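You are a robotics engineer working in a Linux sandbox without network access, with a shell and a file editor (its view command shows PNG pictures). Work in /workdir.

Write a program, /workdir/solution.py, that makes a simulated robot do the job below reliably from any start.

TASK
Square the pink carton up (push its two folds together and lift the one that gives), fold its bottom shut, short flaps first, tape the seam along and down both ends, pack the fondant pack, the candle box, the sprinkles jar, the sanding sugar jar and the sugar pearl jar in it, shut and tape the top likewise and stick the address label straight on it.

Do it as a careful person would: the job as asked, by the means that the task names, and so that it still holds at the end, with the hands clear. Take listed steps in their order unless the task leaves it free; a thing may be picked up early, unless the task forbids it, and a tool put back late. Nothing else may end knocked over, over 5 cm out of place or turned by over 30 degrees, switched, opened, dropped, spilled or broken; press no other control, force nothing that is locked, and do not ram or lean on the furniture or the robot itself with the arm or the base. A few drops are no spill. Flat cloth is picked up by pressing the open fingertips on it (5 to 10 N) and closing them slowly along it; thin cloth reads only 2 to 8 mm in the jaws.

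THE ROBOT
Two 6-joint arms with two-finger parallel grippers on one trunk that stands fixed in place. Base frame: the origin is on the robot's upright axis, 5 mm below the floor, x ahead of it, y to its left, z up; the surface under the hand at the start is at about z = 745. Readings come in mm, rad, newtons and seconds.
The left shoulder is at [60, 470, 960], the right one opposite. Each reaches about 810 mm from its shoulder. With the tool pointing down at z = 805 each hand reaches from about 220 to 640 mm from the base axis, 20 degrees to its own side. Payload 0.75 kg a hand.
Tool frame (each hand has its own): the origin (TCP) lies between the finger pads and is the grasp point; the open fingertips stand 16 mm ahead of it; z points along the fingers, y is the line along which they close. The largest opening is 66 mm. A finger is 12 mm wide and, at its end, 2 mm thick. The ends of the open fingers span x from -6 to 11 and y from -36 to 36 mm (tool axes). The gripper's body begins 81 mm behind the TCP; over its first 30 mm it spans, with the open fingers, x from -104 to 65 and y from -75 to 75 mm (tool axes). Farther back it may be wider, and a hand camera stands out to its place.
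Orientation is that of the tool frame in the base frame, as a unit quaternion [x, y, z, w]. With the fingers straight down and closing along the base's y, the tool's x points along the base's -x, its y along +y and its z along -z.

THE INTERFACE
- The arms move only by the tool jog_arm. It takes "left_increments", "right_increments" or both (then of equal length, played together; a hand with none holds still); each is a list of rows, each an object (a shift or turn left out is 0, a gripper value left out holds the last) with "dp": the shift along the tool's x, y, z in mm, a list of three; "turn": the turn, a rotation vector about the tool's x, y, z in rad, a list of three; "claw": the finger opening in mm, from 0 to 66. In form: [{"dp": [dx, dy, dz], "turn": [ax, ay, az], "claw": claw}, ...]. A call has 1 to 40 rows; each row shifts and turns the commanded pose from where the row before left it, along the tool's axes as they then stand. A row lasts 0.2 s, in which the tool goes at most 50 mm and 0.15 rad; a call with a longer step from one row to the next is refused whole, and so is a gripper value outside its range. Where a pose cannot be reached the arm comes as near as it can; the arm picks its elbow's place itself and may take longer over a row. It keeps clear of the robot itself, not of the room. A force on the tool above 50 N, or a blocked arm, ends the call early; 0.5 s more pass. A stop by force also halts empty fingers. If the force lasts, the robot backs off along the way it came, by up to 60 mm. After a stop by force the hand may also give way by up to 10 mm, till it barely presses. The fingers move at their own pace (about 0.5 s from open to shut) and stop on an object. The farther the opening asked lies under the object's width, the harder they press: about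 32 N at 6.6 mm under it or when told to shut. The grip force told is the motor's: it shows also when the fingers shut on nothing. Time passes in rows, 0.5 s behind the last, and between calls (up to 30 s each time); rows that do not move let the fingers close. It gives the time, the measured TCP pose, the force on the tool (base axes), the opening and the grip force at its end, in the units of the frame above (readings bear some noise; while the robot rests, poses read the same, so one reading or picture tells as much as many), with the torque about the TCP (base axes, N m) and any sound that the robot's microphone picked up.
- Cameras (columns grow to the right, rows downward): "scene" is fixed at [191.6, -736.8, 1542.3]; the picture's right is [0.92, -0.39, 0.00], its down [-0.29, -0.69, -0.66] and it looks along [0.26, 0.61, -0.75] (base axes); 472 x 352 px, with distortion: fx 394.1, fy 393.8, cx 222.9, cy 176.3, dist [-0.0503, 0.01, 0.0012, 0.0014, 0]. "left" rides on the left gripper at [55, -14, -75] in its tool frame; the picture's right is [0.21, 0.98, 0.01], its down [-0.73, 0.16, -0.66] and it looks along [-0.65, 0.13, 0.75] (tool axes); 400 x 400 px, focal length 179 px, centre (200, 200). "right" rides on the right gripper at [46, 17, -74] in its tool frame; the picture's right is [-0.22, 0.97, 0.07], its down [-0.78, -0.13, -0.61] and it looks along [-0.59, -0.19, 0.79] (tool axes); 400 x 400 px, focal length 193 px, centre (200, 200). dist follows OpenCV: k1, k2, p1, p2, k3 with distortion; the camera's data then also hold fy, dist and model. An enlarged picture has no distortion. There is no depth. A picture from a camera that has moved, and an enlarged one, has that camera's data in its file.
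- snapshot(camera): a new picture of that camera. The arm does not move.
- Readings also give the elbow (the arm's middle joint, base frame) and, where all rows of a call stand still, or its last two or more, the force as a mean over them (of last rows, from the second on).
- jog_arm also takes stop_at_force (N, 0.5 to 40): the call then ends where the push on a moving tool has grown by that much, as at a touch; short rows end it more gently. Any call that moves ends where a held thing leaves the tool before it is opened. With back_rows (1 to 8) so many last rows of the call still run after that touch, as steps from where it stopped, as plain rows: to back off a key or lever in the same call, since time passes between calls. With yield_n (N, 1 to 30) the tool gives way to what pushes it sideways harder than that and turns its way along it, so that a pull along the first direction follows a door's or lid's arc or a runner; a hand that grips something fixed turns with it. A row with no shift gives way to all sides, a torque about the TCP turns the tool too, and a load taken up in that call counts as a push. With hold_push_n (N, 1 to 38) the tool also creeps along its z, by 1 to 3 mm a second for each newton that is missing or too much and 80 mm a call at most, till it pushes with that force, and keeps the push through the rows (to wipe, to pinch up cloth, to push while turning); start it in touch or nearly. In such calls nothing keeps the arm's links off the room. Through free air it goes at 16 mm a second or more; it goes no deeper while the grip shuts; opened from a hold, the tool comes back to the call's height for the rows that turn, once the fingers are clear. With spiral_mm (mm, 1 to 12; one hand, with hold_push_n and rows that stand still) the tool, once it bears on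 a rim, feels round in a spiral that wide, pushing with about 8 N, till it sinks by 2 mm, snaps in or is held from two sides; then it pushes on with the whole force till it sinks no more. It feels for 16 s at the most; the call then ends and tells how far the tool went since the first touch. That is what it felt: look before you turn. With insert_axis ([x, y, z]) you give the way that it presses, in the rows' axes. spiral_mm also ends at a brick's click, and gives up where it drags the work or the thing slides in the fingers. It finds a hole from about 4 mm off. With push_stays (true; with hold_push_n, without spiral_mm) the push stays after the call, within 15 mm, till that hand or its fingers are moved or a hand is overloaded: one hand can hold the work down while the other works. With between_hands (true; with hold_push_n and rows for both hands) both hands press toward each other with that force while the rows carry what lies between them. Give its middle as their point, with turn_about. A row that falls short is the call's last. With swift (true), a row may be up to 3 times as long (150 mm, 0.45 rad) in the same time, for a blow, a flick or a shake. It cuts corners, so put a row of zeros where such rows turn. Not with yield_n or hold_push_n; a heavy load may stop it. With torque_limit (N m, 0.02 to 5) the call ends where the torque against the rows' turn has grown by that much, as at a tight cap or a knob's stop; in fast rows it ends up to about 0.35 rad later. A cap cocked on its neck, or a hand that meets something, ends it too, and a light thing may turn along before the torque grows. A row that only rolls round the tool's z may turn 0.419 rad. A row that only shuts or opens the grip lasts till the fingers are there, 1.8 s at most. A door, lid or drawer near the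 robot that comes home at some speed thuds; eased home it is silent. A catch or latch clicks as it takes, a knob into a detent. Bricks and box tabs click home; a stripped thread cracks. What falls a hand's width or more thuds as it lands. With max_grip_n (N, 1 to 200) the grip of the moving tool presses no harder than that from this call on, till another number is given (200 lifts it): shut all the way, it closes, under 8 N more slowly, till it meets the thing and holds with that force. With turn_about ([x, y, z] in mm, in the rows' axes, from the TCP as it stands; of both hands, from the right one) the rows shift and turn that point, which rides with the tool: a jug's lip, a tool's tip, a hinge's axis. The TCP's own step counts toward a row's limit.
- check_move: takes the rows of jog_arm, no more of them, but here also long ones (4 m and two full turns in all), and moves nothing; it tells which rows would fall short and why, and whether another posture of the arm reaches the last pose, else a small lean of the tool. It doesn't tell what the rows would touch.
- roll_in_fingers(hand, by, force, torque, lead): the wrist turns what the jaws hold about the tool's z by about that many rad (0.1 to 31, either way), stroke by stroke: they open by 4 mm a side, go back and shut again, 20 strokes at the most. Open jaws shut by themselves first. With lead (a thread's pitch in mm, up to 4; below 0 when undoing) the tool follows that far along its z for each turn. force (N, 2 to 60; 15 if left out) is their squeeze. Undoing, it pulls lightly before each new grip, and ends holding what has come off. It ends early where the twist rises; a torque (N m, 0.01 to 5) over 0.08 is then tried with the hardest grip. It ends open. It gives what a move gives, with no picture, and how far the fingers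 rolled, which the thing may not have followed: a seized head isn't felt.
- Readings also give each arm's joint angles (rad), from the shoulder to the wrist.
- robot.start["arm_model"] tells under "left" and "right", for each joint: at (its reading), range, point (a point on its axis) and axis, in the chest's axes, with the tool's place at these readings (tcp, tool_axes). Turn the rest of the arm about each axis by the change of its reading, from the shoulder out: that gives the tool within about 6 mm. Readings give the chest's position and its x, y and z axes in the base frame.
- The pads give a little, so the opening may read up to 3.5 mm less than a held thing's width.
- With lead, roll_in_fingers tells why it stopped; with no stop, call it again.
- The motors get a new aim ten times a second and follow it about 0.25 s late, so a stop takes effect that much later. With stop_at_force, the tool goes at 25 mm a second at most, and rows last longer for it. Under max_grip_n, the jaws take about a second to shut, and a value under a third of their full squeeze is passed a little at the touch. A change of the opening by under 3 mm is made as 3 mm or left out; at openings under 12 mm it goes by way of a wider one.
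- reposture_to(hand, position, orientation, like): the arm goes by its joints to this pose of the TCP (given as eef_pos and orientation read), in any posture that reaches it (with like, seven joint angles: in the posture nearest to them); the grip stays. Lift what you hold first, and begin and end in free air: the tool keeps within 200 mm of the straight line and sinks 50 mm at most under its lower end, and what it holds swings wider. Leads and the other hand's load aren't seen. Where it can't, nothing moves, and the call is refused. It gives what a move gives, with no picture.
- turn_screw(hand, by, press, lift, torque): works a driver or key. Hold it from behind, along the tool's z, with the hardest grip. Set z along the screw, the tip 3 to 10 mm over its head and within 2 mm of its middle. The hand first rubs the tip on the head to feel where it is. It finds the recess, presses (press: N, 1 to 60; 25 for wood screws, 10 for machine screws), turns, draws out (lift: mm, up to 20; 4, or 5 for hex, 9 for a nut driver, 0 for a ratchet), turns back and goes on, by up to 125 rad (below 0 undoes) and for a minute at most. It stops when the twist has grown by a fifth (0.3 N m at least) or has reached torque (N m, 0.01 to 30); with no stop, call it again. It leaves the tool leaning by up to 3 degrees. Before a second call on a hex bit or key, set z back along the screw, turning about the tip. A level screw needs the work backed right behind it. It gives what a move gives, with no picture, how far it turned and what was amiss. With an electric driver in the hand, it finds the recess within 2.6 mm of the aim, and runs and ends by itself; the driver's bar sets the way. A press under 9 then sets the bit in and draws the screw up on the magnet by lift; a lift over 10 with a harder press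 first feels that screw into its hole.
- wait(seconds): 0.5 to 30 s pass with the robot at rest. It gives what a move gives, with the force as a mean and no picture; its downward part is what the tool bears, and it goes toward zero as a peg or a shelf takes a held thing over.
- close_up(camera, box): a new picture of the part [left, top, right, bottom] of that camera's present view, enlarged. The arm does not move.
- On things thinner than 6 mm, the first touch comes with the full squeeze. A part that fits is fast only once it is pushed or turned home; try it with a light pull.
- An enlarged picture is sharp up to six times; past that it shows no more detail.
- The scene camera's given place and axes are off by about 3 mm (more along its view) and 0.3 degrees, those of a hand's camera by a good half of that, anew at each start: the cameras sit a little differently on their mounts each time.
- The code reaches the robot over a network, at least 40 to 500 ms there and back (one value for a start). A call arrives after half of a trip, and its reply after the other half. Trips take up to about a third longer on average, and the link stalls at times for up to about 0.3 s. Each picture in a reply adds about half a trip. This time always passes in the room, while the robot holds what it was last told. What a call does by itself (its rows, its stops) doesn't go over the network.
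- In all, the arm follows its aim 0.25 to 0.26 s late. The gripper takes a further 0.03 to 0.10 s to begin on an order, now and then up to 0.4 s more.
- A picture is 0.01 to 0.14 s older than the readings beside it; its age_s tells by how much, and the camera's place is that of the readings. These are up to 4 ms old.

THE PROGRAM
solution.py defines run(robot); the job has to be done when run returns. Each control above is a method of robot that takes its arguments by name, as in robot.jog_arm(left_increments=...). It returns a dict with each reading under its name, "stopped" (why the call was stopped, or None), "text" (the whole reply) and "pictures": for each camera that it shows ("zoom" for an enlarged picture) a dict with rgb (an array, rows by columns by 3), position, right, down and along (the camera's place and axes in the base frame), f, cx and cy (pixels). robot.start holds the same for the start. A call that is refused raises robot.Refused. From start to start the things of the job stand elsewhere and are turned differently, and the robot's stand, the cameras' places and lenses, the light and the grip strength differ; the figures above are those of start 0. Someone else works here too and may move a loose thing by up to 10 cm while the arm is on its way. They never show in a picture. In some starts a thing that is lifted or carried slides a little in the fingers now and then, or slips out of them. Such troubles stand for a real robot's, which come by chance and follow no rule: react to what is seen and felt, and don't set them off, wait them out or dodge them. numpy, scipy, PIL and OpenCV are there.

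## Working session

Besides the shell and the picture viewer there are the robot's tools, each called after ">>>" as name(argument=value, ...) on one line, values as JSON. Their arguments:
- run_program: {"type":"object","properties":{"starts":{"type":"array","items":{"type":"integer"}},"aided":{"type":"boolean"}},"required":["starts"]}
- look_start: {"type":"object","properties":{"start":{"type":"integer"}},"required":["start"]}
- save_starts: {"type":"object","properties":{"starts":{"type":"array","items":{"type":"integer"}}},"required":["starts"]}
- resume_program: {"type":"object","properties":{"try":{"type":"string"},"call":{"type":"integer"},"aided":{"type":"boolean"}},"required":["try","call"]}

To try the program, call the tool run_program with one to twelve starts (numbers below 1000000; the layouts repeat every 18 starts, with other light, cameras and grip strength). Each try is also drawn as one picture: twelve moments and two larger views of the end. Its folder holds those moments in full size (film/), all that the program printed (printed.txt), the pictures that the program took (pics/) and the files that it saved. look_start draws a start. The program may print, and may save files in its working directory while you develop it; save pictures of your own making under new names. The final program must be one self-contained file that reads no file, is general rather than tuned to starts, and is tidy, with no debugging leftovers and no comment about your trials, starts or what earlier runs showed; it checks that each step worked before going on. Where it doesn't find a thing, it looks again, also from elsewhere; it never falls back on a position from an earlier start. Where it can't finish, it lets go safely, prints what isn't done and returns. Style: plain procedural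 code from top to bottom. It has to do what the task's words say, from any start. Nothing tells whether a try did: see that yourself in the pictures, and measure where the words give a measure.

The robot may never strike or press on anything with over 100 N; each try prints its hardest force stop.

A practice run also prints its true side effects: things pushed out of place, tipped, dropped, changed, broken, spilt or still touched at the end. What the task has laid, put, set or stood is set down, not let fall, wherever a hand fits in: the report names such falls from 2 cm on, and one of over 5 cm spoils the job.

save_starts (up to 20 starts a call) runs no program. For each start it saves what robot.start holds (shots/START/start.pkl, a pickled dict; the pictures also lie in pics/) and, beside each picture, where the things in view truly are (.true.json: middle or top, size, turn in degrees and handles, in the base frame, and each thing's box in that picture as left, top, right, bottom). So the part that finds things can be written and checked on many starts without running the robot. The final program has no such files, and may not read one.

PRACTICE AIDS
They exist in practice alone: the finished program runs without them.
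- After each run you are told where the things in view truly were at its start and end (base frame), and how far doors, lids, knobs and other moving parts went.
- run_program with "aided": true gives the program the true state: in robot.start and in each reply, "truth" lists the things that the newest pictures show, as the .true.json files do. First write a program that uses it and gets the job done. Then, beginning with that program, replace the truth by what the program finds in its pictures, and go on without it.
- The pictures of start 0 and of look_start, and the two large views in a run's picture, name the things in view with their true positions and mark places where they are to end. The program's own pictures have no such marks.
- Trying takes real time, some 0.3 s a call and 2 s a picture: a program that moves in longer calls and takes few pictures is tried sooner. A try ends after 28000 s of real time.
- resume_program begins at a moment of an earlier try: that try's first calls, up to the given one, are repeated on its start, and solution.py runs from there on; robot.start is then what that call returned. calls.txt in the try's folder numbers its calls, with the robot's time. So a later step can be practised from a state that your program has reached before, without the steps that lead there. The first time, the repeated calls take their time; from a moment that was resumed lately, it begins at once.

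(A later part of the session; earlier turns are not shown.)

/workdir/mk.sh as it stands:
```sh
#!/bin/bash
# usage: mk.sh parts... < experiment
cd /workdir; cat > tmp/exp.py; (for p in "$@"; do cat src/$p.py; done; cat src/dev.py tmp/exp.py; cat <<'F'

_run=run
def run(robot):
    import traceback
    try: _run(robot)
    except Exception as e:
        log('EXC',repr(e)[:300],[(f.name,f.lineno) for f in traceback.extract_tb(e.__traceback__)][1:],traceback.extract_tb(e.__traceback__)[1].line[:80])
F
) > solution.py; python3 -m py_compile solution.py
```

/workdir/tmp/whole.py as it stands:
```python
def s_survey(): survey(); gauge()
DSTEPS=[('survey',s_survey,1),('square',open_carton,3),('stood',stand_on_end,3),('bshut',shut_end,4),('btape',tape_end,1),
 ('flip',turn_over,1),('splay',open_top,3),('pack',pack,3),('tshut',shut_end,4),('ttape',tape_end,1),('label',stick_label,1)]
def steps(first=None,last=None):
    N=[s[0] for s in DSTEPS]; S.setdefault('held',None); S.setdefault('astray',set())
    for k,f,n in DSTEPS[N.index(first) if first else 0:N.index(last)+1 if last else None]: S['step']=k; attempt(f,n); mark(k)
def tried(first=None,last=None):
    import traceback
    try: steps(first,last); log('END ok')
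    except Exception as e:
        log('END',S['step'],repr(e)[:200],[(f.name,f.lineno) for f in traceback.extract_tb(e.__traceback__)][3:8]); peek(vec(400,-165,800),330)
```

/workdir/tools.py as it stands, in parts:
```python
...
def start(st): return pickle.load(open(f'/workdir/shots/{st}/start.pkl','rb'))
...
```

```bash
cd /workdir && cat > tmp/ends2.py <<'E'
import cv2,numpy as np,glob,sys
ims=[]
for d in sorted(glob.glob(f'/workdir/runs/{sys.argv[1]}_start*')):
    a=cv2.imread(d+'/film.png')
    im=cv2.resize(a[440:600,1040:1250],None,fx=2,fy=2,interpolation=cv2.INTER_CUBIC); cv2.putText(im,d[-3:],(3,16),0,.6,(0,255,0),2); ims.append(im)
ims+=[ims[0]*0]*(-len(ims)%4)
cv2.imwrite('/workdir/tmp/a.png',np.vstack([np.hstack(ims[i:i+4]) for i in range(0,len(ims),4)]))
E
python3 tmp/ends2.py 191; cat src/goods.py
```

```text
# ---------------------------------------------------------------- the goods

GRIP_FORCE = {"fondant pack": 9, "candle box": 6, "red jar": 15, "blue jar": 15, "white jar": 15}
STRAIGHT = [(0, 0)]                                                 # how far a grip leans about the tool's x and y
TILTS = [(0, tilt) for tilt in (0, -20, 20, -35, 35, -45, 45)]
LEANS = lattice((-15, 15, 3), (-20, 20, 3))
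PLACES = {"fondant pack": (0, -8), "candle box": (0, -8), "red jar": (64, -34), "blue jar": (64, 36), "white jar": (-64, 0)}
SPARE_PLACES = [(-64, -34), (-64, 36), (64, 36), (64, -34)]


def carton_blocks(box, folds):
    """The carton's body and its upper flaps, which are folded in by the angles given."""
    C, a, m = box
    height = C[2] - S["table"]
    blocks = [block(C - height / 2 * UP, np.column_stack([a, m, UP]), (226, 156, height))]
    for flap, angle in folds.items():
        out, side, hinge, length = flap_hinge(box, flap)
        ray = spin(np.cross(out, UP), angle) @ UP
        blocks.append(block(hinge + 37.5 * ray, np.column_stack([side, ray, np.cross(side, ray)]), (length, 75, 12)))
    return blocks


def grip_point(thing):
    if thing["lying"]:
        return thing["centre"] + 14 * thing["axes"][:, 0] + 4 * UP
    return thing["centre"] + (thing["size"][2] / 2 - (5 if thing["round"] else 1)) * UP


def claw_for(thing, R):
    """The opening for a grip: narrower where the hand has to lean for lack of room."""
    return min(thing["size"][1] + (18 if "walls" in thing else 14 if abs(R[2, 1]) > 0.1 else 30), 66)


def rights(thing, R):
    """Whether a lying jar can be stood up with this grip."""
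    return thing["lying"] and R[:, 2] @ thing["axes"][:, 0] < -0.5


def best_grip(hand, thing, others, tilts):
    """The clearest way for a hand to take a thing from above, as its merit and the tool's axes."""
    p, grips, others = grip_point(thing), [(-1000, None)], thing.get("walls", others)
    tilts = LEANS if "walls" in thing and tilts is TILTS else tilts
    for yaw in range(0, 360, 15) if thing["round"] else (0, 22, -22, 180, 202, 158):
        for lean, tilt in tilts:
            R = aim(-UP, x=spin(UP, yaw) @ thing["axes"][:, 0]) @ rotmat(np.radians((lean, tilt, 0)))
            if reaches(hand, way(p - 80 * R[:, 2], R), way(p, R), way(p + 60 * UP, R)):
                room = gaps(np.vstack([hand_points(p - back * R[:, 2], R, claw_for(thing, R)) for back in (0, 30, 60)]), others).min()
                grips.append((min(room, 25) - 0.15 * abs(tilt) - 0.3 * abs(lean) - 0.2 * max(stretch(hand, p, R) - 570, 0)
                              - abs(posture(hand, way(p, R))[5]) - 12 * (yaw % 15 > 0) + 20 * (room > 3 and rights(thing, R)), R))
    if tilts is TILTS and not thing["round"] and max(merit for merit, _ in grips) < 0:
        grips.append(best_grip(hand, thing, others, LEANS * (0.55, 1)))
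    return max(grips, key=lambda grip: grip[0])


def aloft(hand, p, R, height):
    """A way point above p, drawn in toward the shoulder and turned to point down as far as the arm needs."""
    p, inward = vec(p[0], p[1], max(p[2], S["table"] + height)), unit(vec(60 - p[0], 470 * SIDE[hand] - p[1], 0))
    while stretch(hand, p, R) > 585:
        p = p + 5 * inward
    turns = [rotmat(t * np.cross(R[:, 2], -UP)) @ R for t in np.linspace(0, 1, 11)]
    return way(p, next((turn for turn in turns if reaches(hand, way(p, turn))), R))


def holds(hand, thing):
    return abs(opening(hand) - thing["size"][1]) < 11


def pick(hand, name, tilts):
    """Look at a thing from close above, take it and lift it. Gives the tool's axes, or None if that did not work."""
    thing = S["things"][name]
    p, R = grip_point(thing), best_grip(hand, thing, obstacles(name), tilts)[1]
    if R is None:
        search(name)
        raise Failed(f"the {name} is out of reach")
    over = way(p - 80 * R[:, 2], R, 66)
    travel(**{hand: [aloft(hand, *aimed(hand), 210), onto(hand, dict(aloft(hand, over["p"], R, 210), claw=66), over), over]})
    if "walls" not in thing and not look_for(name, hand):
        return None
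    turned = 0 if thing["round"] else wrap(bearing(S["things"][name]["axes"][:, 0]) - bearing(thing["axes"][:, 0]), 180)
    thing, R = S["things"][name], spin(UP, turned) @ R
    if np.linalg.norm(grip_point(thing) - p) > 12 or abs(turned) > 10:
        return None
    p = grip_point(thing)
    travel(**{hand: way(p - 40 * R[:, 2], R, claw_for(thing, R))})
    move(**{hand: [way(p), way()]}, speed=90)
    move(**{hand: [way(claw=0)] + [way()] * 4}, max_grip_n=GRIP_FORCE[name])
    rep('grip ' + name, hand)
    if holds(hand, thing):
        move(**{hand: way(p + 50 * UP)}, speed=120)
    if holds(hand, thing):
        note(name, S["seen"][name] + (0, 0, wrap(bearing(R[:, 1]) + 90 - S["seen"][name][2], 180), 0, 0, 0))
        S["held"] = name, hand, p, R
        return R
    let_go(hand, 66)
    search(name)
    return None


def let_go(hand, claw, strip=0):
    """Open the hand and draw it back; first it goes `strip` deeper, which frees what clings to a finger."""
    (p, R), S["held"] = aimed(hand), None
    move(**{hand: [way(claw=claw), way(), way(), way(p - strip * UP), way(), way(p),
                   way(p - 50 * R[:, 2]), aloft(hand, p - 50 * R[:, 2], R, 210)]}, speed=120, max_grip_n=200)


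def put(hand, name, places, R, height):
    """Carry a thing to the first of the places where it goes all the way down. Gives that place, or None if it slipped out."""
    thing = S["things"][name]
    for p in places:
        above = way(p + 60 * UP, R)
        travel(**{hand: aloft(hand, *aimed(hand), height)})
        if holds(hand, thing):
            travel(**{hand: [onto(hand, aloft(hand, p, R, height), above), above]})
        if holds(hand, thing):
            press_on(hand, [way(p), way()], speed=60)
        rep('put', hand)
        arrived = holds(hand, thing)
        if not arrived or pose(hand)[0][2] < p[2] + 12:
            let_go(hand, min(max(opening(hand), thing["size"][1]) + 10, 66), 18 if thing["round"] else 9)
            return p if arrived else None
    raise Failed(f"the {name} does not go down into its place")


def ease(name):
    """How well each hand can take a thing where it stands."""
    return {hand: best_grip(hand, S["things"][name], obstacles(name), TILTS)[0] for hand in HANDS}


def shift(name, spots, zones=()):
    """Take a thing to the best of the spots, out of the zones if it can be. Tells whether it was set down there.

    A spot is a place on the table, its merit and the turns allowed there. A lying jar is stood up on the way,
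    or else laid down with its lid toward the arm."""
    grips = ease(name)
    hand, other = HANDS if grips["left"] > min(grips["right"], 0) else HANDS[::-1]
    stand_back([other])
    p, R = None, pick(hand, name, TILTS)
    if R is not None:
        thing, others, ways = S["things"][name], obstacles(name), []
        tip, size = np.eye(3), S["seen"][name][3:]
        if rights(thing, R):
            tip, size = spin(thing["axes"][:, 1], -90), size[::-1]
        R, grip = tip @ R, tip @ (grip_point(thing) - thing["centre"]) + UP
        body = lattice((-0.5, 0.5, 4), (-0.5, 0.5, 3), (-0.3, 0.5, 3)) * size @ thing["axes"].T
        home = thing["centre"], -200, [S["seen"][name][2], *range(0, 360, 30)]
        for spot, merit, yaws in sorted(spots, key=lambda spot: -spot[1]) + [home]:
            if ways and merit + 24 < max(w[0] for w in ways):
                break
            centre = vec(spot[0], spot[1], S["table"] + size[2] / 2)
            if shape_of(name, size) == "lying jar":
                yaws = bearing(vec(60, 470 * SIDE[hand], 0) - centre) + vec(0, -45, 45)
            for yaw in yaws:
                Q = spin(UP, yaw - S["seen"][name][2])
                p = centre + Q @ grip
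                if reaches(hand, way(p - 50 * Q @ R[:, 2], Q @ R), way(p + 50 * UP, Q @ R), way(p, Q @ R)):
                    room = gaps(np.vstack([centre + body @ Q.T] + [hand_points(p + up * UP, Q @ R, 60) for up in (0, 40)]), others).min()
                    cost = 45 * (gaps(centre + body @ Q.T, zones).min() < 6) + abs(posture(hand, way(p, Q @ R))[5])
                    ways.append((min(room, 25, 8 * room - 21) + merit - cost, p, yaw, Q))
        if not ways:
            raise Failed(f"there is no place to set the {name} down")
        merit, p, yaw, Q = max(ways, key=lambda w: w[0])
        log('shift', name, hand, round(merit), p)
        spare = [w[1] for w in ways if w[2] == yaw and w[0] > merit - 25 and np.linalg.norm(w[1] - p) > 70]
        p = put(hand, name, [p] + spare[:1] + [vec(*thing["centre"][:2], p[2])], Q @ R, size[2] + (175 if "height" in S else 95))
        if p is None:
            search(name)
        else:
            note(name, np.r_[(p - Q @ grip)[:2], yaw, size])
    stand_back([hand])
    return p is not None


def free_spots(name, zones):
    """Spots on the left of the table, the better the farther they lie from the zones."""
    length, width, height = S["things"][name]["size"]
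    places = lattice((200, 640, 19), (0, 440, 19), (S["table"] + 20, 0, 1))
    room = gaps(np.array([places, places + (height - 20) * UP]), obstacles(name)).min(0)
    places = places[(on_table(places) > length / 2 + 10) & (room > width / 2 + 8)]
    merits = (0.2 * np.minimum(gaps(places, zones + [handover_zone()]), 70) - 15 * (gaps(places, zones) < width / 2 + 8)
              + 0.12 * np.minimum(on_table(places), 100) - 0.02 * np.linalg.norm(places[:, :2] - (330, 200), axis=1))
    return [(place, merit, range(0, 360, 30)) for place, merit in zip(places, merits)]


def clear(zones, but=None, least=-np.inf):
    """Take the goods that stand in the zones to the side, the easiest first, as far as they are easier than `least`."""
    goods = [name for name in GRIP_FORCE if name in S["things"] and name != but]
    for _ in range(15):
        names = [name for name in goods if gaps(footprint(S["things"][name]), zones).min() < 0]
        merit, name = max(((max(ease(name).values()), name) for name in names), default=(least, None))
        if merit <= least:
            return
        if shift(name, free_spots(name, zones), zones):
            goods.remove(name)
    raise Failed("no room could be made on the table")


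def handover_zone():
    """Where the left hand sets the goods down for the right one."""
    return block(S["work"] + (-75, 185, 0), spin(UP, -15), (120, 100, 200))


def hand_over(name):
    """Bring a thing to where the right hand can take it from straight above."""
    thing, zones = S["things"][name], [handover_zone()]
    clear(zones, name)
    for margin in ((40, 110, 200), (120, 140, 200)):
        merit = max(ease(name).values())
        if merit < 3 and "walls" not in thing:
            clear(zones + [dict(thing, size=thing["size"] + margin)], name, merit)
    places = zones[0]["centre"] + lattice((-40, 40, 5), (-30, 15, 4), (thing["size"][2] / 2, 0, 1)) @ zones[0]["axes"].T
    yaws = S["yaw"] + 90 + np.arange(0, 360, 30 if thing["round"] else 180)
    merits = [best_grip("right", dict(thing, centre=place, axes=spin(UP, yaws[0])), obstacles(name), STRAIGHT)[0] for place in places]
    spots = [(place, 2 * min(merit, 18) + 0.3 * min(inside, 90), yaws) for place, merit, inside in zip(places, merits, on_table(places))
             if inside > 28 and stretch("right", place + thing["size"][2] / 2 * UP, aim(-UP, x=heading(0))) < 584]
    shift(name, spots + free_spots(name, [thing]))


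def not_pink(view):
    return closed(likeness(view, S["pink"][view["camera"]] + (0.05, 0), (0.17, 0.08)) < 0.3)


def packed_goods():
    """The room that the goods in the carton take."""
    C, a, m = carton_box()
    axes = np.column_stack([a, m, UP])
    return [block(C + axes @ place, axes, size[[1, 0, 2]], "jar" in name) for name, (place, size) in S["packed"].items()]


def search_carton(name):
    """Look into the carton from four sides for a thing that has fallen in. Tells whether it was found."""
    C, a, m = set_carton(12, 60)
    axes, jar, votes = np.column_stack([a, m, UP]), "jar" in name, []
    cells = np.stack(np.meshgrid(np.arange(-94, -5, 4), np.arange(-108, 109, 3), np.arange(-72, 73, 3), indexing="ij"), -1)[..., [1, 2, 0]]
    grid = C + cells @ axes.T
    for s, t in ((-60, -50), (-60, 50), (25, 28), (80, -35)):
        travel(right=onto("right", looking(C + axes @ (s, t, 75), C + axes @ (max(s, -25), 0, -70), 0)))
        view = snap("right")
        packs = coloured(view, "green") + coloured(view, "yellow") > 0
        shown = np.where((view["light"] < 80) | packs & jar, np.nan, not_pink(view) if jar else coloured(view, KINDS[name][0]))
        eye = (view["eye"] - C) @ axes
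        at_rim = cells + (eye - cells) * cells[..., 2:] / (cells[..., 2:] - eye[2])
        votes.append(np.where((np.abs(at_rim[..., :2]) < (108, 73)).all(-1),
                              [sample(shown, project(view, level)) for level in grid], np.nan))
    stand_back(["right"])
    filled = np.nansum(votes, 0) > np.maximum(np.isfinite(votes).sum(0) - 0.5, 1.5)
    filled &= gaps(grid, [dict(good, size=good["size"] + (12, 12, 200)) for good in packed_goods() if jar]) > 0
    cuts = []
    for level, points in zip(filled, grid):
        count, labels = cv2.connectedComponents(np.uint8(swollen(~swollen(closed(level) == 0, 2), 2)))
        cuts.append(max([points[labels == k] for k in range(1, count + 1)], key=len))
    cut = [cut for cut in cuts if len(cut) >= 0.8 * max(map(len, cuts))][-1]
    log(f"[{S['robot'].n}] inside?", name, list(map(len, cuts)))
    if len(cut) < 70:
        return False
    spreads, ways = np.linalg.eigh(np.cov(cut[:, :2].T))
    size = min(sides(name), key=lambda size: abs(np.log(size[0] / size[1] * np.sqrt(spreads[0] / spreads[1]))))
    note(name, np.r_[cut.mean(0)[:2], bearing(ways[:, 1]), size])
    thing = S["things"][name]
    thing["centre"][2] = max(cut[0, 2] - size[2] / 2, thing["centre"][2] + 4)
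    thing["walls"] = packed_goods() + [block(C + axes @ (*middle, -50), axes, (300, 300, 100))
                                       for middle in ((260, 0), (-260, 0), (0, 225), (0, -225))]
    inside_log(name, thing)
    return True


def stands_at(p):
    """Whether something shows in the carton at this place."""
    see_carton()
    view = snap("right")
    return sample(not_pink(view), project(view, p + lattice((-15, 15, 7), (-15, 15, 7), (0, 0, 1))[None])).mean() > 0.3


def pack_one(name):
    for _ in range(12):
        box = C, a, m = set_carton(18, 60)
        S["carton blocks"] = carton_blocks(box, dict(zip(FLAPS, S["standing"][4:])))
        stand_back(["left"])
        if S["things"][name]["lying"]:
            shift(name, free_spots(name, []))
        elif best_grip("right", S["things"][name], obstacles(name), STRAIGHT)[0] < 6:
            hand_over(name)
        elif pick("right", name, STRAIGHT) is not None:
            thing = S["things"][name]
            height = grip_point(thing)[2] + 8 + (name == "candle box") * S["seen"]["fondant pack"][5]
            places = [vec(*(C + s * a + t * m)[:2], height) for s, t in [PLACES[name]] + SPARE_PLACES * thing["round"]]
            p = put("right", name, places, aim(-UP, x=-m), thing["size"][2] + 180)
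            if p is not None and stands_at(p):
                S["packed"][name] = np.array([a, m, UP]) @ (p + thing["centre"] - grip_point(thing) - C), thing["size"]
                return
            if np.linalg.norm((aimed("right")[0] - C)[:2]) > 130 or not search_carton(name):
                search(name)
    raise Failed(f"the {name} could not be packed")


def pack():
    S.setdefault("packed", {})
    for name in [name for name in GRIP_FORCE if name in S["things"]]:
        pack_one(name)
        del S["things"][name]
        mark(name.split()[0])
    S["carton blocks"] = []
    stand_back()
```

View /workdir/tmp/a.png

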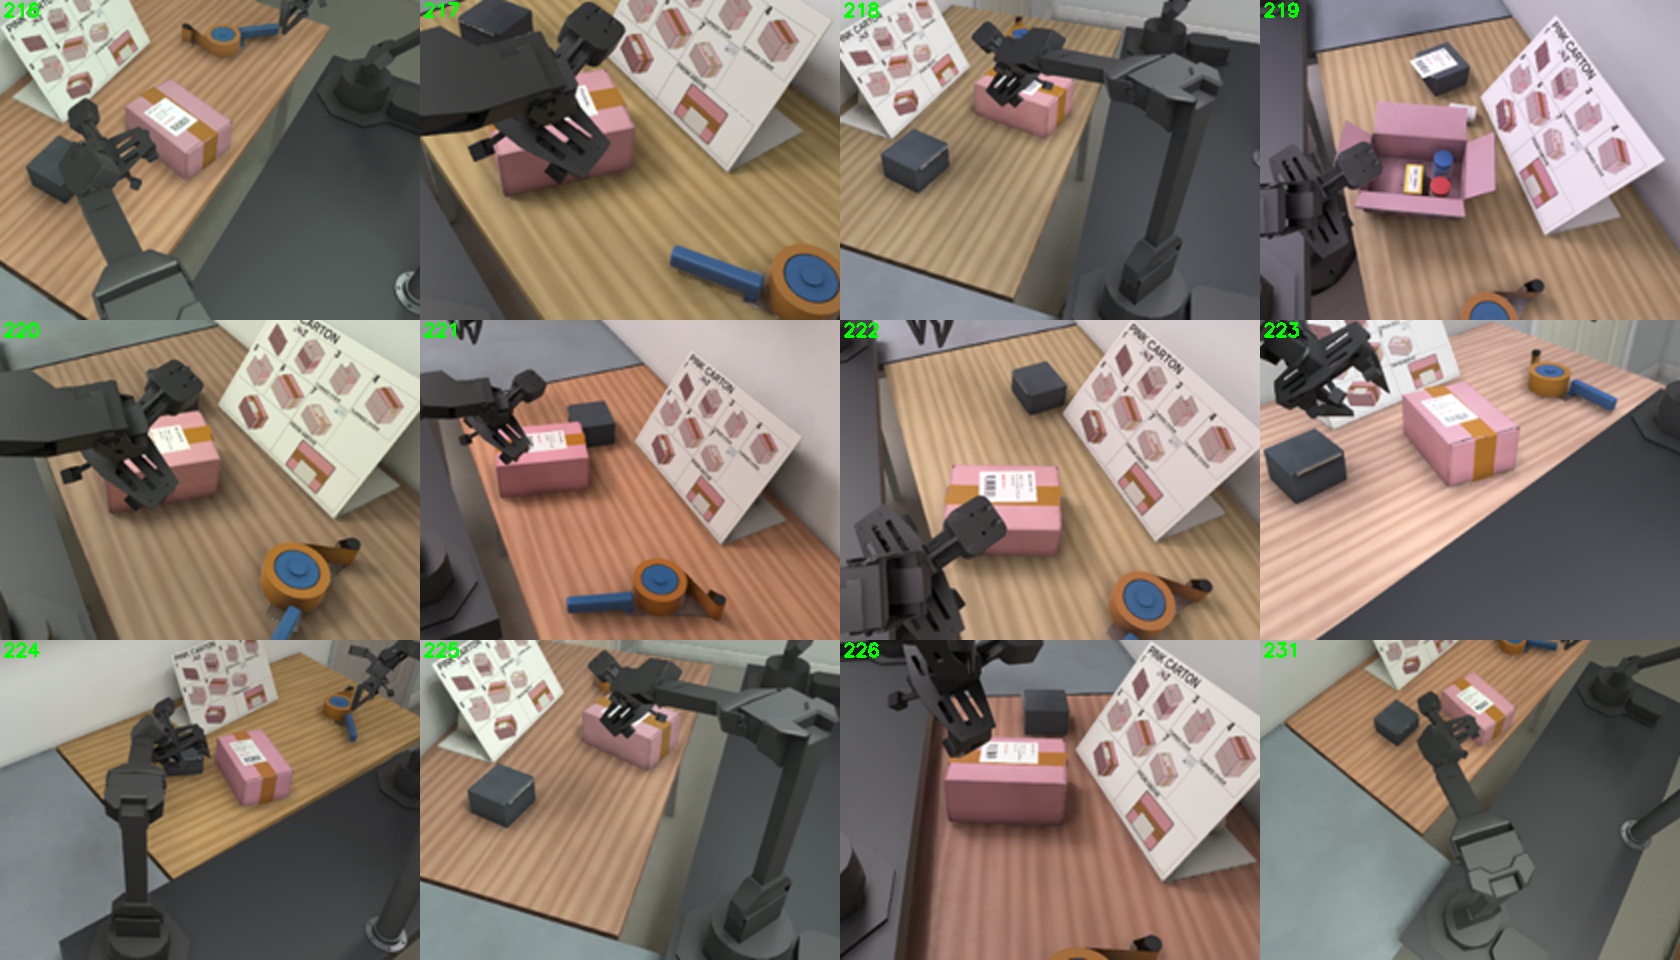

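```bash
cd /workdir && sed -n 485,536p runs/191_start219/calls.txt | tr '\n' ';'; cat src/dev.py; cat all.sh
```

```text
485 908.0 s jog_arm;486 911.4 s jog_arm;487 914.2 s jog_arm;488 914.5 s snapshot;489 914.9 s snapshot;490 915.3 s snapshot;491 916.1 s snapshot;492 917.2 s jog_arm;493 917.5 s snapshot;494 917.9 s snapshot;495 918.4 s snapshot;496 919.7 s jog_arm;497 922.6 s jog_arm;498 926.7 s jog_arm;499 927.0 s snapshot;500 927.4 s snapshot;501 928.6 s jog_arm;502 930.2 s jog_arm;503 932.8 s jog_arm;504 934.2 s jog_arm;505 936.4 s jog_arm;506 937.4 s jog_arm;507 940.2 s jog_arm;508 941.1 s jog_arm;509 944.2 s jog_arm;510 947.6 s jog_arm;511 947.9 s snapshot;512 949.8 s jog_arm;513 950.1 s snapshot;514 952.3 s jog_arm;515 952.6 s snapshot;516 954.5 s jog_arm;517 954.8 s snapshot;518 958.5 s jog_arm;519 958.8 s snapshot;520 960.6 s jog_arm;521 962.5 s jog_arm;522 962.8 s snapshot;523 963.2 s snapshot;524 963.6 s snapshot;525 965.1 s jog_arm;526 966.1 s jog_arm;527 967.1 s jog_arm;528 968.9 s jog_arm;529 972.3 s jog_arm;530 972.6 s snapshot;531 974.5 s jog_arm;532 975.5 s reposture_to;533 975.8 s snapshot;534 977.9 s jog_arm;535 978.2 s snapshot;536 980.0 s jog_arm;
# ================================================================ practice harness
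import json, pickle, copy, os, time as _time
np.set_printoptions(precision=1,suppress=True,linewidth=200)
_LOG=open('log.txt','a')
def log(*a):
    print(*a,file=_LOG); _LOG.flush()
TR={}
from scipy.optimize import least_squares
def force(hand): return np.array(S["reading"][hand + "_wrist_force"], float)
class Dev:
    def __init__(s,robot,n=0):
        s.r=robot; s.n=n; s.start=robot.start; s.Refused=robot.Refused; s.take(robot.start); s.rec=open('rec.pkl','ab')
    def take(s,r):
        if r.get('truth'):
            for t in r['truth']: t['n']=s.n; TR[t['name'].replace('pink carton ','')]=t
    def __getattr__(s,name):
        f=getattr(s.r,name)
        def g(**k):
            r=f(**k); s.n+=1; s.take(r)
            d={a:b for a,b in r.items() if a not in('pictures',)}
            d['pics']={c:{a:b for a,b in p.items() if a!='rgb'} for c,p in r.get('pictures',{}).items()}
            for c,p in r.get('pictures',{}).items():
                cv2.imwrite(f'p{s.n:04d}.png',p['rgb'][:,:,::-1])
            pickle.dump((s.n,name,{a:b for a,b in k.items() if 'incre' not in a},d,copy.deepcopy({k:S.get(k) for k in('command','trim')+STATE})),s.rec); s.rec.flush()
            extra=[l for l in r.get('text','').split('\n') if l and not l.startswith(('time','left_','right_','chest','left joints','right joints','stops so far'))]
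            if extra and name not in('snapshot','close_up'): log(f'  [{s.n}]',' | '.join(extra)[:260])
            return r
        return g
def mark(tag):
    n=S['robot'].n
    pickle.dump((n,{k:v for k,v in S.items() if k!='robot'},TR),open(f'state_{tag}.pkl','wb'))
    log('MARK',tag,'call',n,'t',S['reading']['time'],_time.strftime('%H:%M:%S'))
def dev_begin(robot,run=None,tag=None):
    if run is None:
        S.update(robot=Dev(robot),reading=robot.start); return
    import glob
    n,st,tr=pickle.load(open(sorted(glob.glob(f'/workdir/runs/{run}*/state_{tag}.pkl'),key=len)[0],'rb'))
    TR.update(tr); S.update(st); S['robot']=Dev(robot,n)
    [t.setdefault('lying',False) for t in S['things'].values()]
    for k in STATE: S.setdefault(k,{h:np.zeros(6) for h in HANDS})
    if 'left_eef_pos' in robot.start: S['reading']=robot.start
def rep(tag='',hands=HANDS):
    s=f"[{S['robot'].n}] {tag} t={S['reading']['time']}"
    for h in ([hands] if isinstance(hands,str) else hands):
        s+=f" | {h[0]} p{pose(h)[0].astype(int)} e{(pose(h)[0]-aimed(h)[0]).round().astype(int)} F{force(h).astype(int)} M{(10*moment(h)).round().astype(int)} w{opening(h)}"
    log(s)
def _proj(c,P):
    d=np.asarray(P,float)-c['position']; z=d@c['along']
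    return np.array([c['cx']+c['f']*(d@c['right'])/z,c['cy']+c['f']*(d@c['down'])/z]),c['f']/z
PEEK=False
def peek(P,half=220,tag=''):
    if not PEEK: return
    if 'devcam' not in S: S['devcam']={k:v for k,v in S['robot'].snapshot(camera='scene')['pictures']['scene'].items() if k!='rgb'}
    (u,v),k=_proj(S['devcam'],P); w=min(half*k,235); h=w*0.745
    u=np.clip(u,w,472-w); v=np.clip(v,h,352-h)
    S['robot'].close_up(camera='scene',box=[int(u-w),int(v-h),int(u+w),int(v+h)])
    tell(tag)
def tell(tag=''):
    n=S['robot'].n
    s=' '.join(f"{''.join(w[0] for w in k.split())}={t['now']:.0f}" for k,t in sorted(TR.items(),key=lambda e:e[0].split()[::-1]) if 'now' in t and t['n']==n)
    for k in ("pink carton",):
        t=TR.get(k)
        if t and t['n']==n: s+=f" {k[-6:]}:{np.array(t.get('centre',t.get('top'))).astype(int)} y{t['yaw']:.0f} t{t.get('tilt')}"
    log(f'[{n}] {tag} TRUE',s)
def dev_at(robot,run,n,tag):
    """resume at call n (a picture call, or one followed by another call) of a run"""
    import glob
    dev_begin(robot,run,tag); S['robot'].n=n
    for t in TR.values(): t['n']=min(t['n'],n-1)
    with open(sorted(glob.glob(f'/workdir/runs/{run}*/rec.pkl'),key=len)[0],'rb') as f:
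        while True:
            r=pickle.load(f)
            if r[0]<=n and 'left_eef_pos' in r[3]: S['reading']=r[3]
            if r[0]==n+1: S.update(r[4]); break

OFF6={'left':np.radians([-1,.8,-.7,2.4,.7,-3.7]),'right':np.radians([-1.5,1.4,-1.5,2.7,2.9,4.7])}
def adopt(off=OFF6):
    S['offset']=off; S['aim']={h:joints_for(h,*S['command'][h],joints(h))+off[h] for h in HANDS}; S['lead']={h:np.zeros(6) for h in HANDS}; S['trim']={h:np.zeros(6) for h in HANDS}
def true_carton():
    """origin = centre of the front wall's inner face; axes a,b,n; wall angle"""
    n0=max(t['n'] for k,t in TR.items() if 'flap' in k or 'wall' in k); ts={k:t for k,t in TR.items() if t['n']==n0}
    th=next((t['now'] if k!='back wall' else 180-t['now'] for k,t in ts.items() if 'wall' in k),None)
    if th is None: th=TR['left wall']['now']
    d=vec(np.cos(np.radians(th)),0,np.sin(np.radians(th))); A=[];B=[]
    mid={'front':vec(0,0,0),'back':150*d,'left':vec(-110,0,0)+75*d,'right':vec(110,0,0)+75*d}; nn=vec(d[2],0,-d[0]); o={'front':-UP,'back':UP,'left':-nn,'right':nn}
    for k,t in ts.items():
        w=k.split()
        if w[-1]=='wall': A.append(mid[w[0]]+1.5*o[w[0]]); B.append(t['centre'])
        if k=='pink carton': A.append(-1.5*UP); B.append(t['centre'])
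        if w[-1]=='flap': A.append(mid[w[0]]+1.5*o[w[0]]+vec(0,(1 if w[1]=='top' else -1)*(47 if w[0] in HANDS else 50.5),0)); B.append(t['pivot'])
    A=np.array(A);B=np.array(B); R=Rotation.align_vectors(B-B.mean(0),A-A.mean(0))[0].as_matrix()
    return B.mean(0)-R@A.mean(0),R,th
def frame(end=-1):
    """middle of the long flaps' hinges at the upper end, seam direction (pointing right or ahead), and the direction across"""
    O,F,th=true_carton(); a=unit(F[:,0]*vec(1,1,0)); a*=np.sign(a@vec(1,-1,0))
    return O+F@vec(75*np.cos(np.radians(th)),50.5*np.sign(F[2,1]),75*np.sin(np.radians(th))),a,np.cross(UP,a)
def truth0(st):
    return {t['name'].replace('pink carton ',''):t for c in ('scene','left','right') for t in json.load(open(f'/workdir/shots/{st%18}/pics/000_{c}.true.json'))['things']}
def true_gun():
    """roller middle and gun axes in the right tool's frame"""
    g=TR['blue tape gun']; p,R=pose('right'); H=vec(*g['handles'][0]); G0=R@spin(vec(0,1,0),-10)@np.diag([-1.,1,-1])
    def f(r):
        G=rotmat(r)@G0
        return np.r_[H+G@vec(92.9,16.6,0)-g['centre'],wrap(bearing(G[:,0])-g['yaw'])*np.hypot(*G[:2,0]),np.degrees(np.arccos(G[2,2]))-g['tilt'],.5*(np.abs(G[2])@g['size']-np.diff(g['foot_top_z'])),r]
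    G=rotmat(least_squares(f,vec(.01,.01,0)).x)@G0
    return R.T@(H+S['gauge']+G@vec(232,-33.5,0)-p),R.T@G
def gunrep(C,a,m):
    P,G=true_gun(); p,R=pose('right'); log('   roller',np.array([a,m,UP])@(p+R@P-C),'in hand',(P-ROLLER).round(),np.degrees(rotvec(G@np.diag([-1.,1,-1]))),'lean %.1f'%np.degrees(np.arctan2((R@G)[:,0]@a,-(R@G)[2,0])),'skew %.1f cant %.1f'%(np.degrees((R@G)[:,2]@a),np.degrees((R@G)[2,2])))
def gauge():
    """shift from the true frame to the program's, by the flat carton"""
    O,F,th=true_carton(); S['gauge']=vec(*S['flat'][:2],S['table']+3)-O-75*F[:,0]; log('gauge',S['gauge'])
TN={'fondant pack':'fondant pack','candle box':'candle box','red jar':'sprinkles jar','blue jar':'sanding sugar jar','white jar':'sugar pearl jar','label':'address label','gun':'blue tape gun'}
def seen_log(k,n,score,doubt,agree):
    if 'gauge' not in S or TN.get(k) not in TR: return
    t=TR[TN[k]]; c=vec(*(t['handles'][0] if k=='gun' else t['centre']))+S['gauge']
    log(f"[{S['robot'].n}] seen {k}",n[:3].round(),'err',np.r_[n[:2]-c[:2],0 if 'jar' in k else wrap(n[2]-t['yaw']-90*(k=='label'),180)],f'sc {score:.2f}',doubt[:2],agree)
def carton_log(shape,n,views,inside,around,agree):
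    e=''
    try:
        O,F,th=true_carton(); c={'lying_faces':O,'standing_faces':frame()[0]}.get(shape.__name__,O+75*F[:,0])+S['gauge']
        e=np.r_[n[:2]-c[:2],wrap(n[2]-bearing(F[:,0]),180)],round(th)
    except Exception as x: pass
    log(f"[{S['robot'].n}] carton",n.round(),'err',*e,f'in {inside:.2f} out {around:.2f}',agree); tell() if len(n)>4 else 0
    pickle.dump((shape.__name__,n,S.get('height'),[{k:x for k,x in v.items() if k not in('smooth','tint','light')} for v in views],copy.deepcopy(TR)),open(f"v{S['robot'].n:04d}.pkl",'wb'))
    ims=[]
    for v in views:
        im=v['rgb'].copy()
        for ring in project(v,shape(*n)): cv2.polylines(im,[ring.round().astype(np.int32)],True,(0,255,0),1)
        ims.append(cv2.resize(im,(400,400)))
    cv2.imwrite(f"c{S['robot'].n:04d}.png",np.hstack(ims)[:,:,::-1])
def dev_from(robot,run,tag):
    """resume whichever try of the run(s) matches robot.start"""
    import glob
    best=[]
    for f in glob.glob(f'/workdir/runs/{run}*/state_{tag}.pkl'): best.append(pickle.load(open(f,'rb')))
    def far(b):
        if 'left_eef_pos' in robot.start: return sum(np.abs(np.subtract(b[1]['reading'][h+'_eef_pos'],robot.start[h+'_eef_pos'])).sum() for h in HANDS)
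        return 0
    if 'left_eef_pos' not in robot.start and len(best)>1: robot.start=robot.wait(seconds=.5); k=1
    else: k=0
    n,st,tr=min(best,key=far); TR.update(tr); S.update(st); S['robot']=Dev(robot,n+k); [t.setdefault('lying',False) for t in S['things'].values()]
    if 'left_eef_pos' in robot.start: S['reading']=robot.start
def tips():
    C,a,m=S['box']; log('   tips',*[f"{h[0]}{(np.array([a,m,UP])@(pose(h)[0]+pose(h)[1]@vec(0,(opening(h)/2+1)*(-1 if h=='left' else 1),16)-C)).round()} F{(np.array([a,m,UP])@force(h)).round()}" for h in HANDS])
def zoom(cam,P,half=40):
    v=snap(cam); u,w=project(v,P); k=half*v['f']/((P-v['eye'])@v['axes'][:,2]); k=max(k,20); u,w=np.clip([u,w],k,399-k)
    S['robot'].close_up(camera=cam,box=[int(u-k),int(w-k),int(u+k),int(w+k)]); log('zoom',S['robot'].n)
def rp(box):
    C,a,m=box; Mz=pose('right')[1][:,2]@moment('right'); peek(C,240)
    if not PEEK: return log('[%d] Mz %.2f'%(S['robot'].n,Mz))
    if 'blue tape gun' in TR and 'gauge' in S: C1,a1,m1=frame(); _LOG.write('Mz %.2f moved %s'%(Mz,(np.array([a,m])@(C1+S['gauge']-C)).round())); gunrep(C1+S['gauge'],a1,m1)
def far_view(C=None):
    C,a,m=frame() if C is None else C; P=C+113*a-25*UP
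    ws=[looking(C+s*a+k*m+z*UP,P,r) for s,k,z in ((200,-130,40),(180,-130,40),(160,-130,30),(150,-130,30)) for r in (0,30,-30,60,-60,90,-90)]
    travel(right=onto('right',next(w for w in ws if reaches('right',w)))); zoom('right',P,70)

def inside_log(k,thing):
    t=TR.get(TN[k])
    if t and 'gauge' in S:
        C,a,m=carton_box(); c=vec(*t['centre'])+S['gauge']
        log('   inside',k,'true',np.array([a,m,UP])@(c-C),'tilt',t['tilt'],'yaw',t['yaw'],'err',thing['centre']-c,'yaw',round(bearing(thing['axes'][:,0])),thing['size'].round())
def sabotage(seed,names,lo=0.55,hi=1.0):
    """let each of these things fall once, somewhere on its way into the carton"""
    global put
    real=put; rng=np.random.default_rng(seed); todo=list(names)
    def put(hand,name,places,R,height):
        if name in todo and hand=='right' and gaps(places[0][None],S['carton blocks'][:1])[0]<0:
            todo.remove(name); A=aloft(hand,*aimed(hand),height); B=aloft(hand,places[0],R,height); f=min(rng.uniform(lo,hi+.15),1)
            q=posture(hand,A)*(1-f)+posture(hand,B)*f
            travel(right=[A,way(q=q)]); move(right=[way(claw=66),way()]); log('SABOTAGE',name,round(f,2)); let_go(hand,66)
            t=TR[TN[name]]; C,a,m=carton_box(); log('   fell to',np.array([a,m,UP])@(vec(*t['centre'])+S['gauge']-C),t['tilt'])
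            return None
        return real(hand,name,places,R,height)

def topple(seed,names,hands=HANDS):
    """let each of these things fall once soon after it was lifted"""
    global put
    real=put; rng=np.random.default_rng(seed); todo=list(names)
    def put(hand,name,places,R,height):
        if name in todo and hand in hands:
            todo.remove(name); p,Q=aimed(hand)
            ws=[w for w in [aloft(hand,p,spin(heading(rng.uniform(0,360)),42)@Q,100) for _ in range(30)] if reaches(hand,way(p,Q),w)]
            travel(**{hand:ws[0]}); move(**{hand:[way(claw=66),way()]}); log('SABOTAGE',name); move(**{hand:aloft(hand,p,Q,170)}); let_go(hand,66)
            t=TR[TN[name]]; log('   fell to',t['centre'],t['tilt'])
            return None
        return real(hand,name,places,R,height)

def where(e):
    import traceback
    return ' '.join(f.name for f in traceback.extract_tb(e.__traceback__)[2:])
#!/bin/bash
(cat /workdir/tmp/whole.py; cat) | /workdir/mk.sh base room see survey things carton goods flaps open tape flip label run
```

```bash
cd /workdir && cat > solution.py <<'E'
def run(robot):
    print(robot.start.get("text"))
    for c in ("left", "scene"):
        r = robot.snapshot(camera=c)
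        for t in r.get("truth", []):
            if "pearl" in t["name"]: print(t)
    robot.close_up(camera="scene", box=[200, 70, 360, 190])
E
```

```text
(no output)
```

>>> resume_program(try="191_start219", call=504, aided=true)

```text
start 219: the program ran to its end; ended at 936 s after 3 calls; force stops 0; side effects: order pearls is still touched; picture: runs/192_start219/film.png
truly, at the start (base frame, mm): pink carton middle [387.0, -174.0, 737.0], turned -60.0 degrees; fondant pack middle [299.0, 43.0, 752.0], turned 70.0 degrees; pink carton inside top [348.0, -196.0, 814.0], turned -60.0 degrees; candle box middle [336.0, 198.0, 748.0], turned -94.0 degrees; sprinkles jar middle [394.0, 181.0, 772.0], turned 176.0 degrees; sanding sugar jar middle [403.0, 18.0, 772.0], turned 20.0 degrees; sugar pearl jar middle [532.0, -29.0, 772.0], turned 3.0 degrees; address label middle [538.0, 110.0, 811.0], turned -71.0 degrees; label feeder middle [562.0, 119.0, 773.0], turned -71.0 degrees; pink carton left bottom flap middle [296.0, -186.0, 744.0], turned to 0.0 degrees (shut 90.0, open 0.0); pink carton left wall middle [369.0, -143.0, 744.0], turned to 2.0 degrees (shut 90.0, open 0.0); pink carton front bottom flap middle [310.0, -218.0, 737.0], turned to 0.0 degrees (shut 90.0, open 0.0); pink carton left top flap middle [443.0, -101.0, 744.0], turned to 0.0 degrees (shut 90.0, open 0.0); pink carton front top flap middle [464.0, -129.0, 737.0], turned to 0.0 degrees (shut 90.0, open 0.0); pink carton back bottom flap middle [385.0, -348.0, 747.0], turned to 0.0 degrees (shut 90.0, open 0.0); pink carton back wall middle [462.0, -304.0, 747.0], turned to 178.0 degrees (shut 90.0, open 0.0)
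truly, at the end (base frame, mm): pink carton middle [403.0, -302.0, 788.0], turned 165.0 degrees; fondant pack middle [423.0, -234.0, 755.0], turned 76.0 degrees; pink carton inside top [423.0, -228.0, 743.0], turned 165.0 degrees; candle box middle [420.0, -239.0, 784.0], turned -104.0 degrees; sprinkles jar middle [473.0, -275.0, 779.0], turned -133.0 degrees; sanding sugar jar middle [495.0, -207.0, 779.0], turned 52.0 degrees; sugar pearl jar middle [529.0, -23.0, 808.0], turned 3.0 degrees; address label middle [538.0, 110.0, 811.0], turned -71.0 degrees; pink carton back top flap middle [455.0, -125.0, 861.0], turned to -55.2 degrees (shut 90.0, open 0.0); pink carton back wall middle [447.0, -155.0, 788.0], turned to 88.2 degrees (shut 90.0, open 0.0); label feeder middle [562.0, 119.0, 773.0], turned -71.0 degrees; pink carton back bottom flap middle [437.0, -192.0, 738.0], turned to 90.1 degrees (shut 90.0, open 0.0); pink carton front top flap middle [395.0, -331.0, 863.0], turned to -51.4 degrees (shut 90.0, open 0.0); pink carton left wall middle [533.0, -257.0, 788.0], turned to 91.8 degrees (shut 90.0, open 0.0); pink carton left top flap middle [559.0, -265.0, 861.0], turned to -45.9 degrees (shut 90.0, open 0.0); pink carton left bottom flap middle [497.0, -246.0, 741.0], turned to 89.8 degrees (shut 90.0, open 0.0)
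truly, parts that move: pink carton left bottom flap turns from 90 (shut) to 0 (open) degrees: 0 at the start, -0.4 to 105 on the way, 89.8 at the end; pink carton left wall turns from 90 (shut) to 0 (open) degrees: 2 at the start, 2 to 135 on the way, 91.8 at the end; pink carton front bottom flap turns from 90 (shut) to 0 (open) degrees: 0 at the start, -0.6 to 90.3 on the way, 90.1 at the end; pink carton left top flap turns from 90 (shut) to 0 (open) degrees: 0 at the start, -92.5 to 0.4 on the way, -45.9 at the end; pink carton front top flap turns from 90 (shut) to 0 (open) degrees: 0 at the start, -101.3 to 2.5 on the way, -51.4 at the end; pink carton back bottom flap turns from 90 (shut) to 0 (open) degrees: 0 at the start, -0.1 to 90.3 on the way, 90.1 at the end; pink carton back wall turns from 90 (shut) to 0 (open) degrees: 178 at the start, 45 to 178 on the way, 88.2 at the end; pink carton back top flap turns from 90 (shut) to 0 (open) degrees: 0 at the start, -108.7 to 1 on the way, -55.2 at the end
time: 934.2
left_eef_pos: [533.7, -25.0, 845.3]
left_orientation: [0.331, 0.893, -0.137, 0.273]
left_wrist_force: [0.6, -0.4, -8.4]
left_moment: [-0.1, -0.08, 0.04]
left_gripper_width: 44.7
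left_grip_force: 15.5
left_joint angles: [0.805, 0.953, 0.0, 0.88, 0.017, 0.689, 0.082]
left_elbow: [254.0, 269.2, 1085.0]
right_eef_pos: [254.9, -379.6, 1041.1]
right_orientation: [-0.196, 0.942, 0.237, 0.135]
right_wrist_force: [4.7, 2.1, 3.6]
right_moment: [-0.07, 0.12, -0.04]
right_gripper_width: 66.0
right_grip_force: 0.1
right_joint angles: [-0.059, -0.656, 0.0, 2.304, 0.545, 1.374, -0.546]
right_elbow: [-76.0, -461.9, 1233.9]
left joints allow a turn about the tool's z of: [3.142, -2.967]
chest position: [0.2, 0.1, 960.1]
chest axes: [[1.0, 0.0, 0.0], [0.0, 1.0, 0.0], [0.0, 0.0, 1.0]]
{'name': 'sugar pearl jar', 'centre': [529.0, -23.0, 808.0], 'size': [46.0, 46.0, 72.0], 'yaw': 3.0, 'tilt': 1, 'foot_top_z': [771.0, 845.0]}
{'name': 'sugar pearl jar', 'centre': [529.0, -23.0, 808.0], 'size': [46.0, 46.0, 72.0], 'yaw': 3.0, 'tilt': 1, 'foot_top_z': [771.0, 845.0]}
```

```bash
cd /workdir; ls runs/192_start219/pics | tail; python3 - <<'E'
import cv2,glob,numpy as np
fs=sorted(glob.glob('/workdir/runs/192_start219/pics/*.png'))[-3:]
cv2.imwrite('/workdir/tmp/a.png',np.hstack([cv2.resize(cv2.imread(f),None,fx=500/cv2.imread(f).shape[0],fy=500/cv2.imread(f).shape[0]) for f in fs]))
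E
grep -n "def travel" -A42 src/base.py; grep -n "def move" -A40 src/base.py
```

```text
559_left.json
559_left.png
560_scene.json
560_scene.png
561_zoom.json
561_zoom.png
322:def travel(left=None, right=None, speed=200, turn=0.12):
323-    """Move through free air, and learn from where the hands come to rest how much the joints sag there."""
324-    move(left, right, speed, turn)
325-    for hand, path in zip(HANDS, (left, right)):
326-        behind = np.abs(S["aim"][hand] + S["lead"][hand] - joints(hand))
327-        if path and (hand in S["astray"] or (behind > SAG + vec(0, 0.025, 0, 0, 0, 0)).any()):
328-            restate(hand)
329-        if path:
330-            short = S["aim"][hand] - joints(hand)
331-            S["trim"][hand] = np.clip(S["trim"][hand] + 0.8 * short, -SAG, SAG)
332-            S["aim"][hand], S["lead"][hand] = joints(hand), S["lead"][hand] + short
333-
334-
335-def restate(hand):
336-    """Give the robot the commanded pose outright: rows only add to it, and it is changed unasked near the robot."""
337-    p, R = S["command"][hand]
338-    before = S["aim"][hand] + S["lead"][hand] - joints(hand) #dev
339-    try:
340-        S["reading"] = S["robot"].reposture_to(hand=hand, position=(p - S["base"][hand]).tolist(),
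341-                                               orientation=Rotation.from_matrix(R).as_quat().tolist(),
342-                                               like=list(S["reading"][hand + "_joint angles"]))
343-        S["astray"].discard(hand)
344-    except S["robot"].Refused as e:
345-        log('refused', e)
346-    log(f"[{S['robot'].n}] restate", hand, (1000 * before).astype(int), (1000 * (S["aim"][hand] + S["lead"][hand] - joints(hand))).astype(int))
347-
348-
349-def take_stock(hand, line=None):
350-    """Note where a stop has left the commanded pose: on the rows' line as far as the tool got, or else at the tool."""
351-    p, R = read_pose(hand)
352-    places = [] if line else [(p, R)]
353-    for (p0, R0), (p1, R1) in zip(line, line[1:]) if line else []:
354-        t = np.clip(np.dot(p - p0, p1 - p0) / max(np.dot(p1 - p0, p1 - p0), 1e-9), 0, 1)
355-        places.append((p0 + t * (p1 - p0), R0 @ rotmat(t * rotvec(R0.T @ R1))))
356-    S["command"][hand] = min(places, key=lambda place: np.linalg.norm(place[0] - p))
357-    q = joints_for(hand, *S["command"][hand], joints(hand) - S["offset"][hand])
358-    S["aim"][hand] = joints(hand)
359-    S["lead"][hand] = np.zeros(6) if q is None else q + S["offset"][hand] - joints(hand)
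360-    S["push"][hand], S["sense"][hand] = np.zeros(6), np.zeros(6)
361-
362-
363-def course(hand, *path):
364-    """The joint angles all along a path, begun with the wrist bent its usual way."""
280:def move(left=None, right=None, speed=150, turn=0.12, **options):
281-    """Take the hands through way points. The move goes on when something that lay between the fingers leaves them."""
282-    paths = {hand: [path] if isinstance(path, dict) else path for hand, path in zip(HANDS, (left, right)) if path}
283-    plan, restarts, S["heard"] = plan_rows(paths, speed, turn), 0, ""
284-    while any(plan.values()):
285-        plan = short_rows(plan)
286-        part = {hand: rows[:40] for hand, rows in plan.items()}
287-        stopped, passed = play(part, options)
288-        if S["held"] and S["held"][0] == "gun" and opening("right") < 8:
289-            stopped, S["held"], S["gun fell"] = "left without the tape gun", None, True
290-        if stopped and "left the tool" in stopped and restarts < 12:
291-            restarts += 1
292-            row = re.search(r"row (\d+)", stopped)
293-            count = len(next(iter(plan.values())))
294-            done = min(int(row[1]) if row else 40, 40, count - 1)
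295-            plan = {hand: plan.get(hand, [(state_of(hand), None)] * count)[done:] for hand in HANDS}
296-            for hand in HANDS:
297-                take_stock(hand)
298-        elif stopped:
299-            for hand in part if "row's line" in stopped else HANDS:
300-                take_stock(hand, passed[hand] if "row's line" in stopped else None)
301-            raise Stopped("a hand was " + stopped)
302-        else:
303-            for hand, rows in part.items():
304-                S["command"][hand] = passed[hand][-1]
305-                for key, value in zip(STATE, rows[-1][0]):
306-                    S[key][hand] = value
307-            plan = {hand: rows[40:] for hand, rows in plan.items()}
308-            for hand in HANDS if max(map(strain, HANDS)) > LONGEST_LEAD else ():
309-                take_stock(hand)
310-
311-
312-def press_on(hand, path, **options):
313-    """A move that may well be stopped by what the hand meets. Tells whether it was."""
314-    try:
315-        move(**{hand: path}, **options)
316-    except Stopped:
317-        restate(hand)
318-        return True
319-    return False
320-
```

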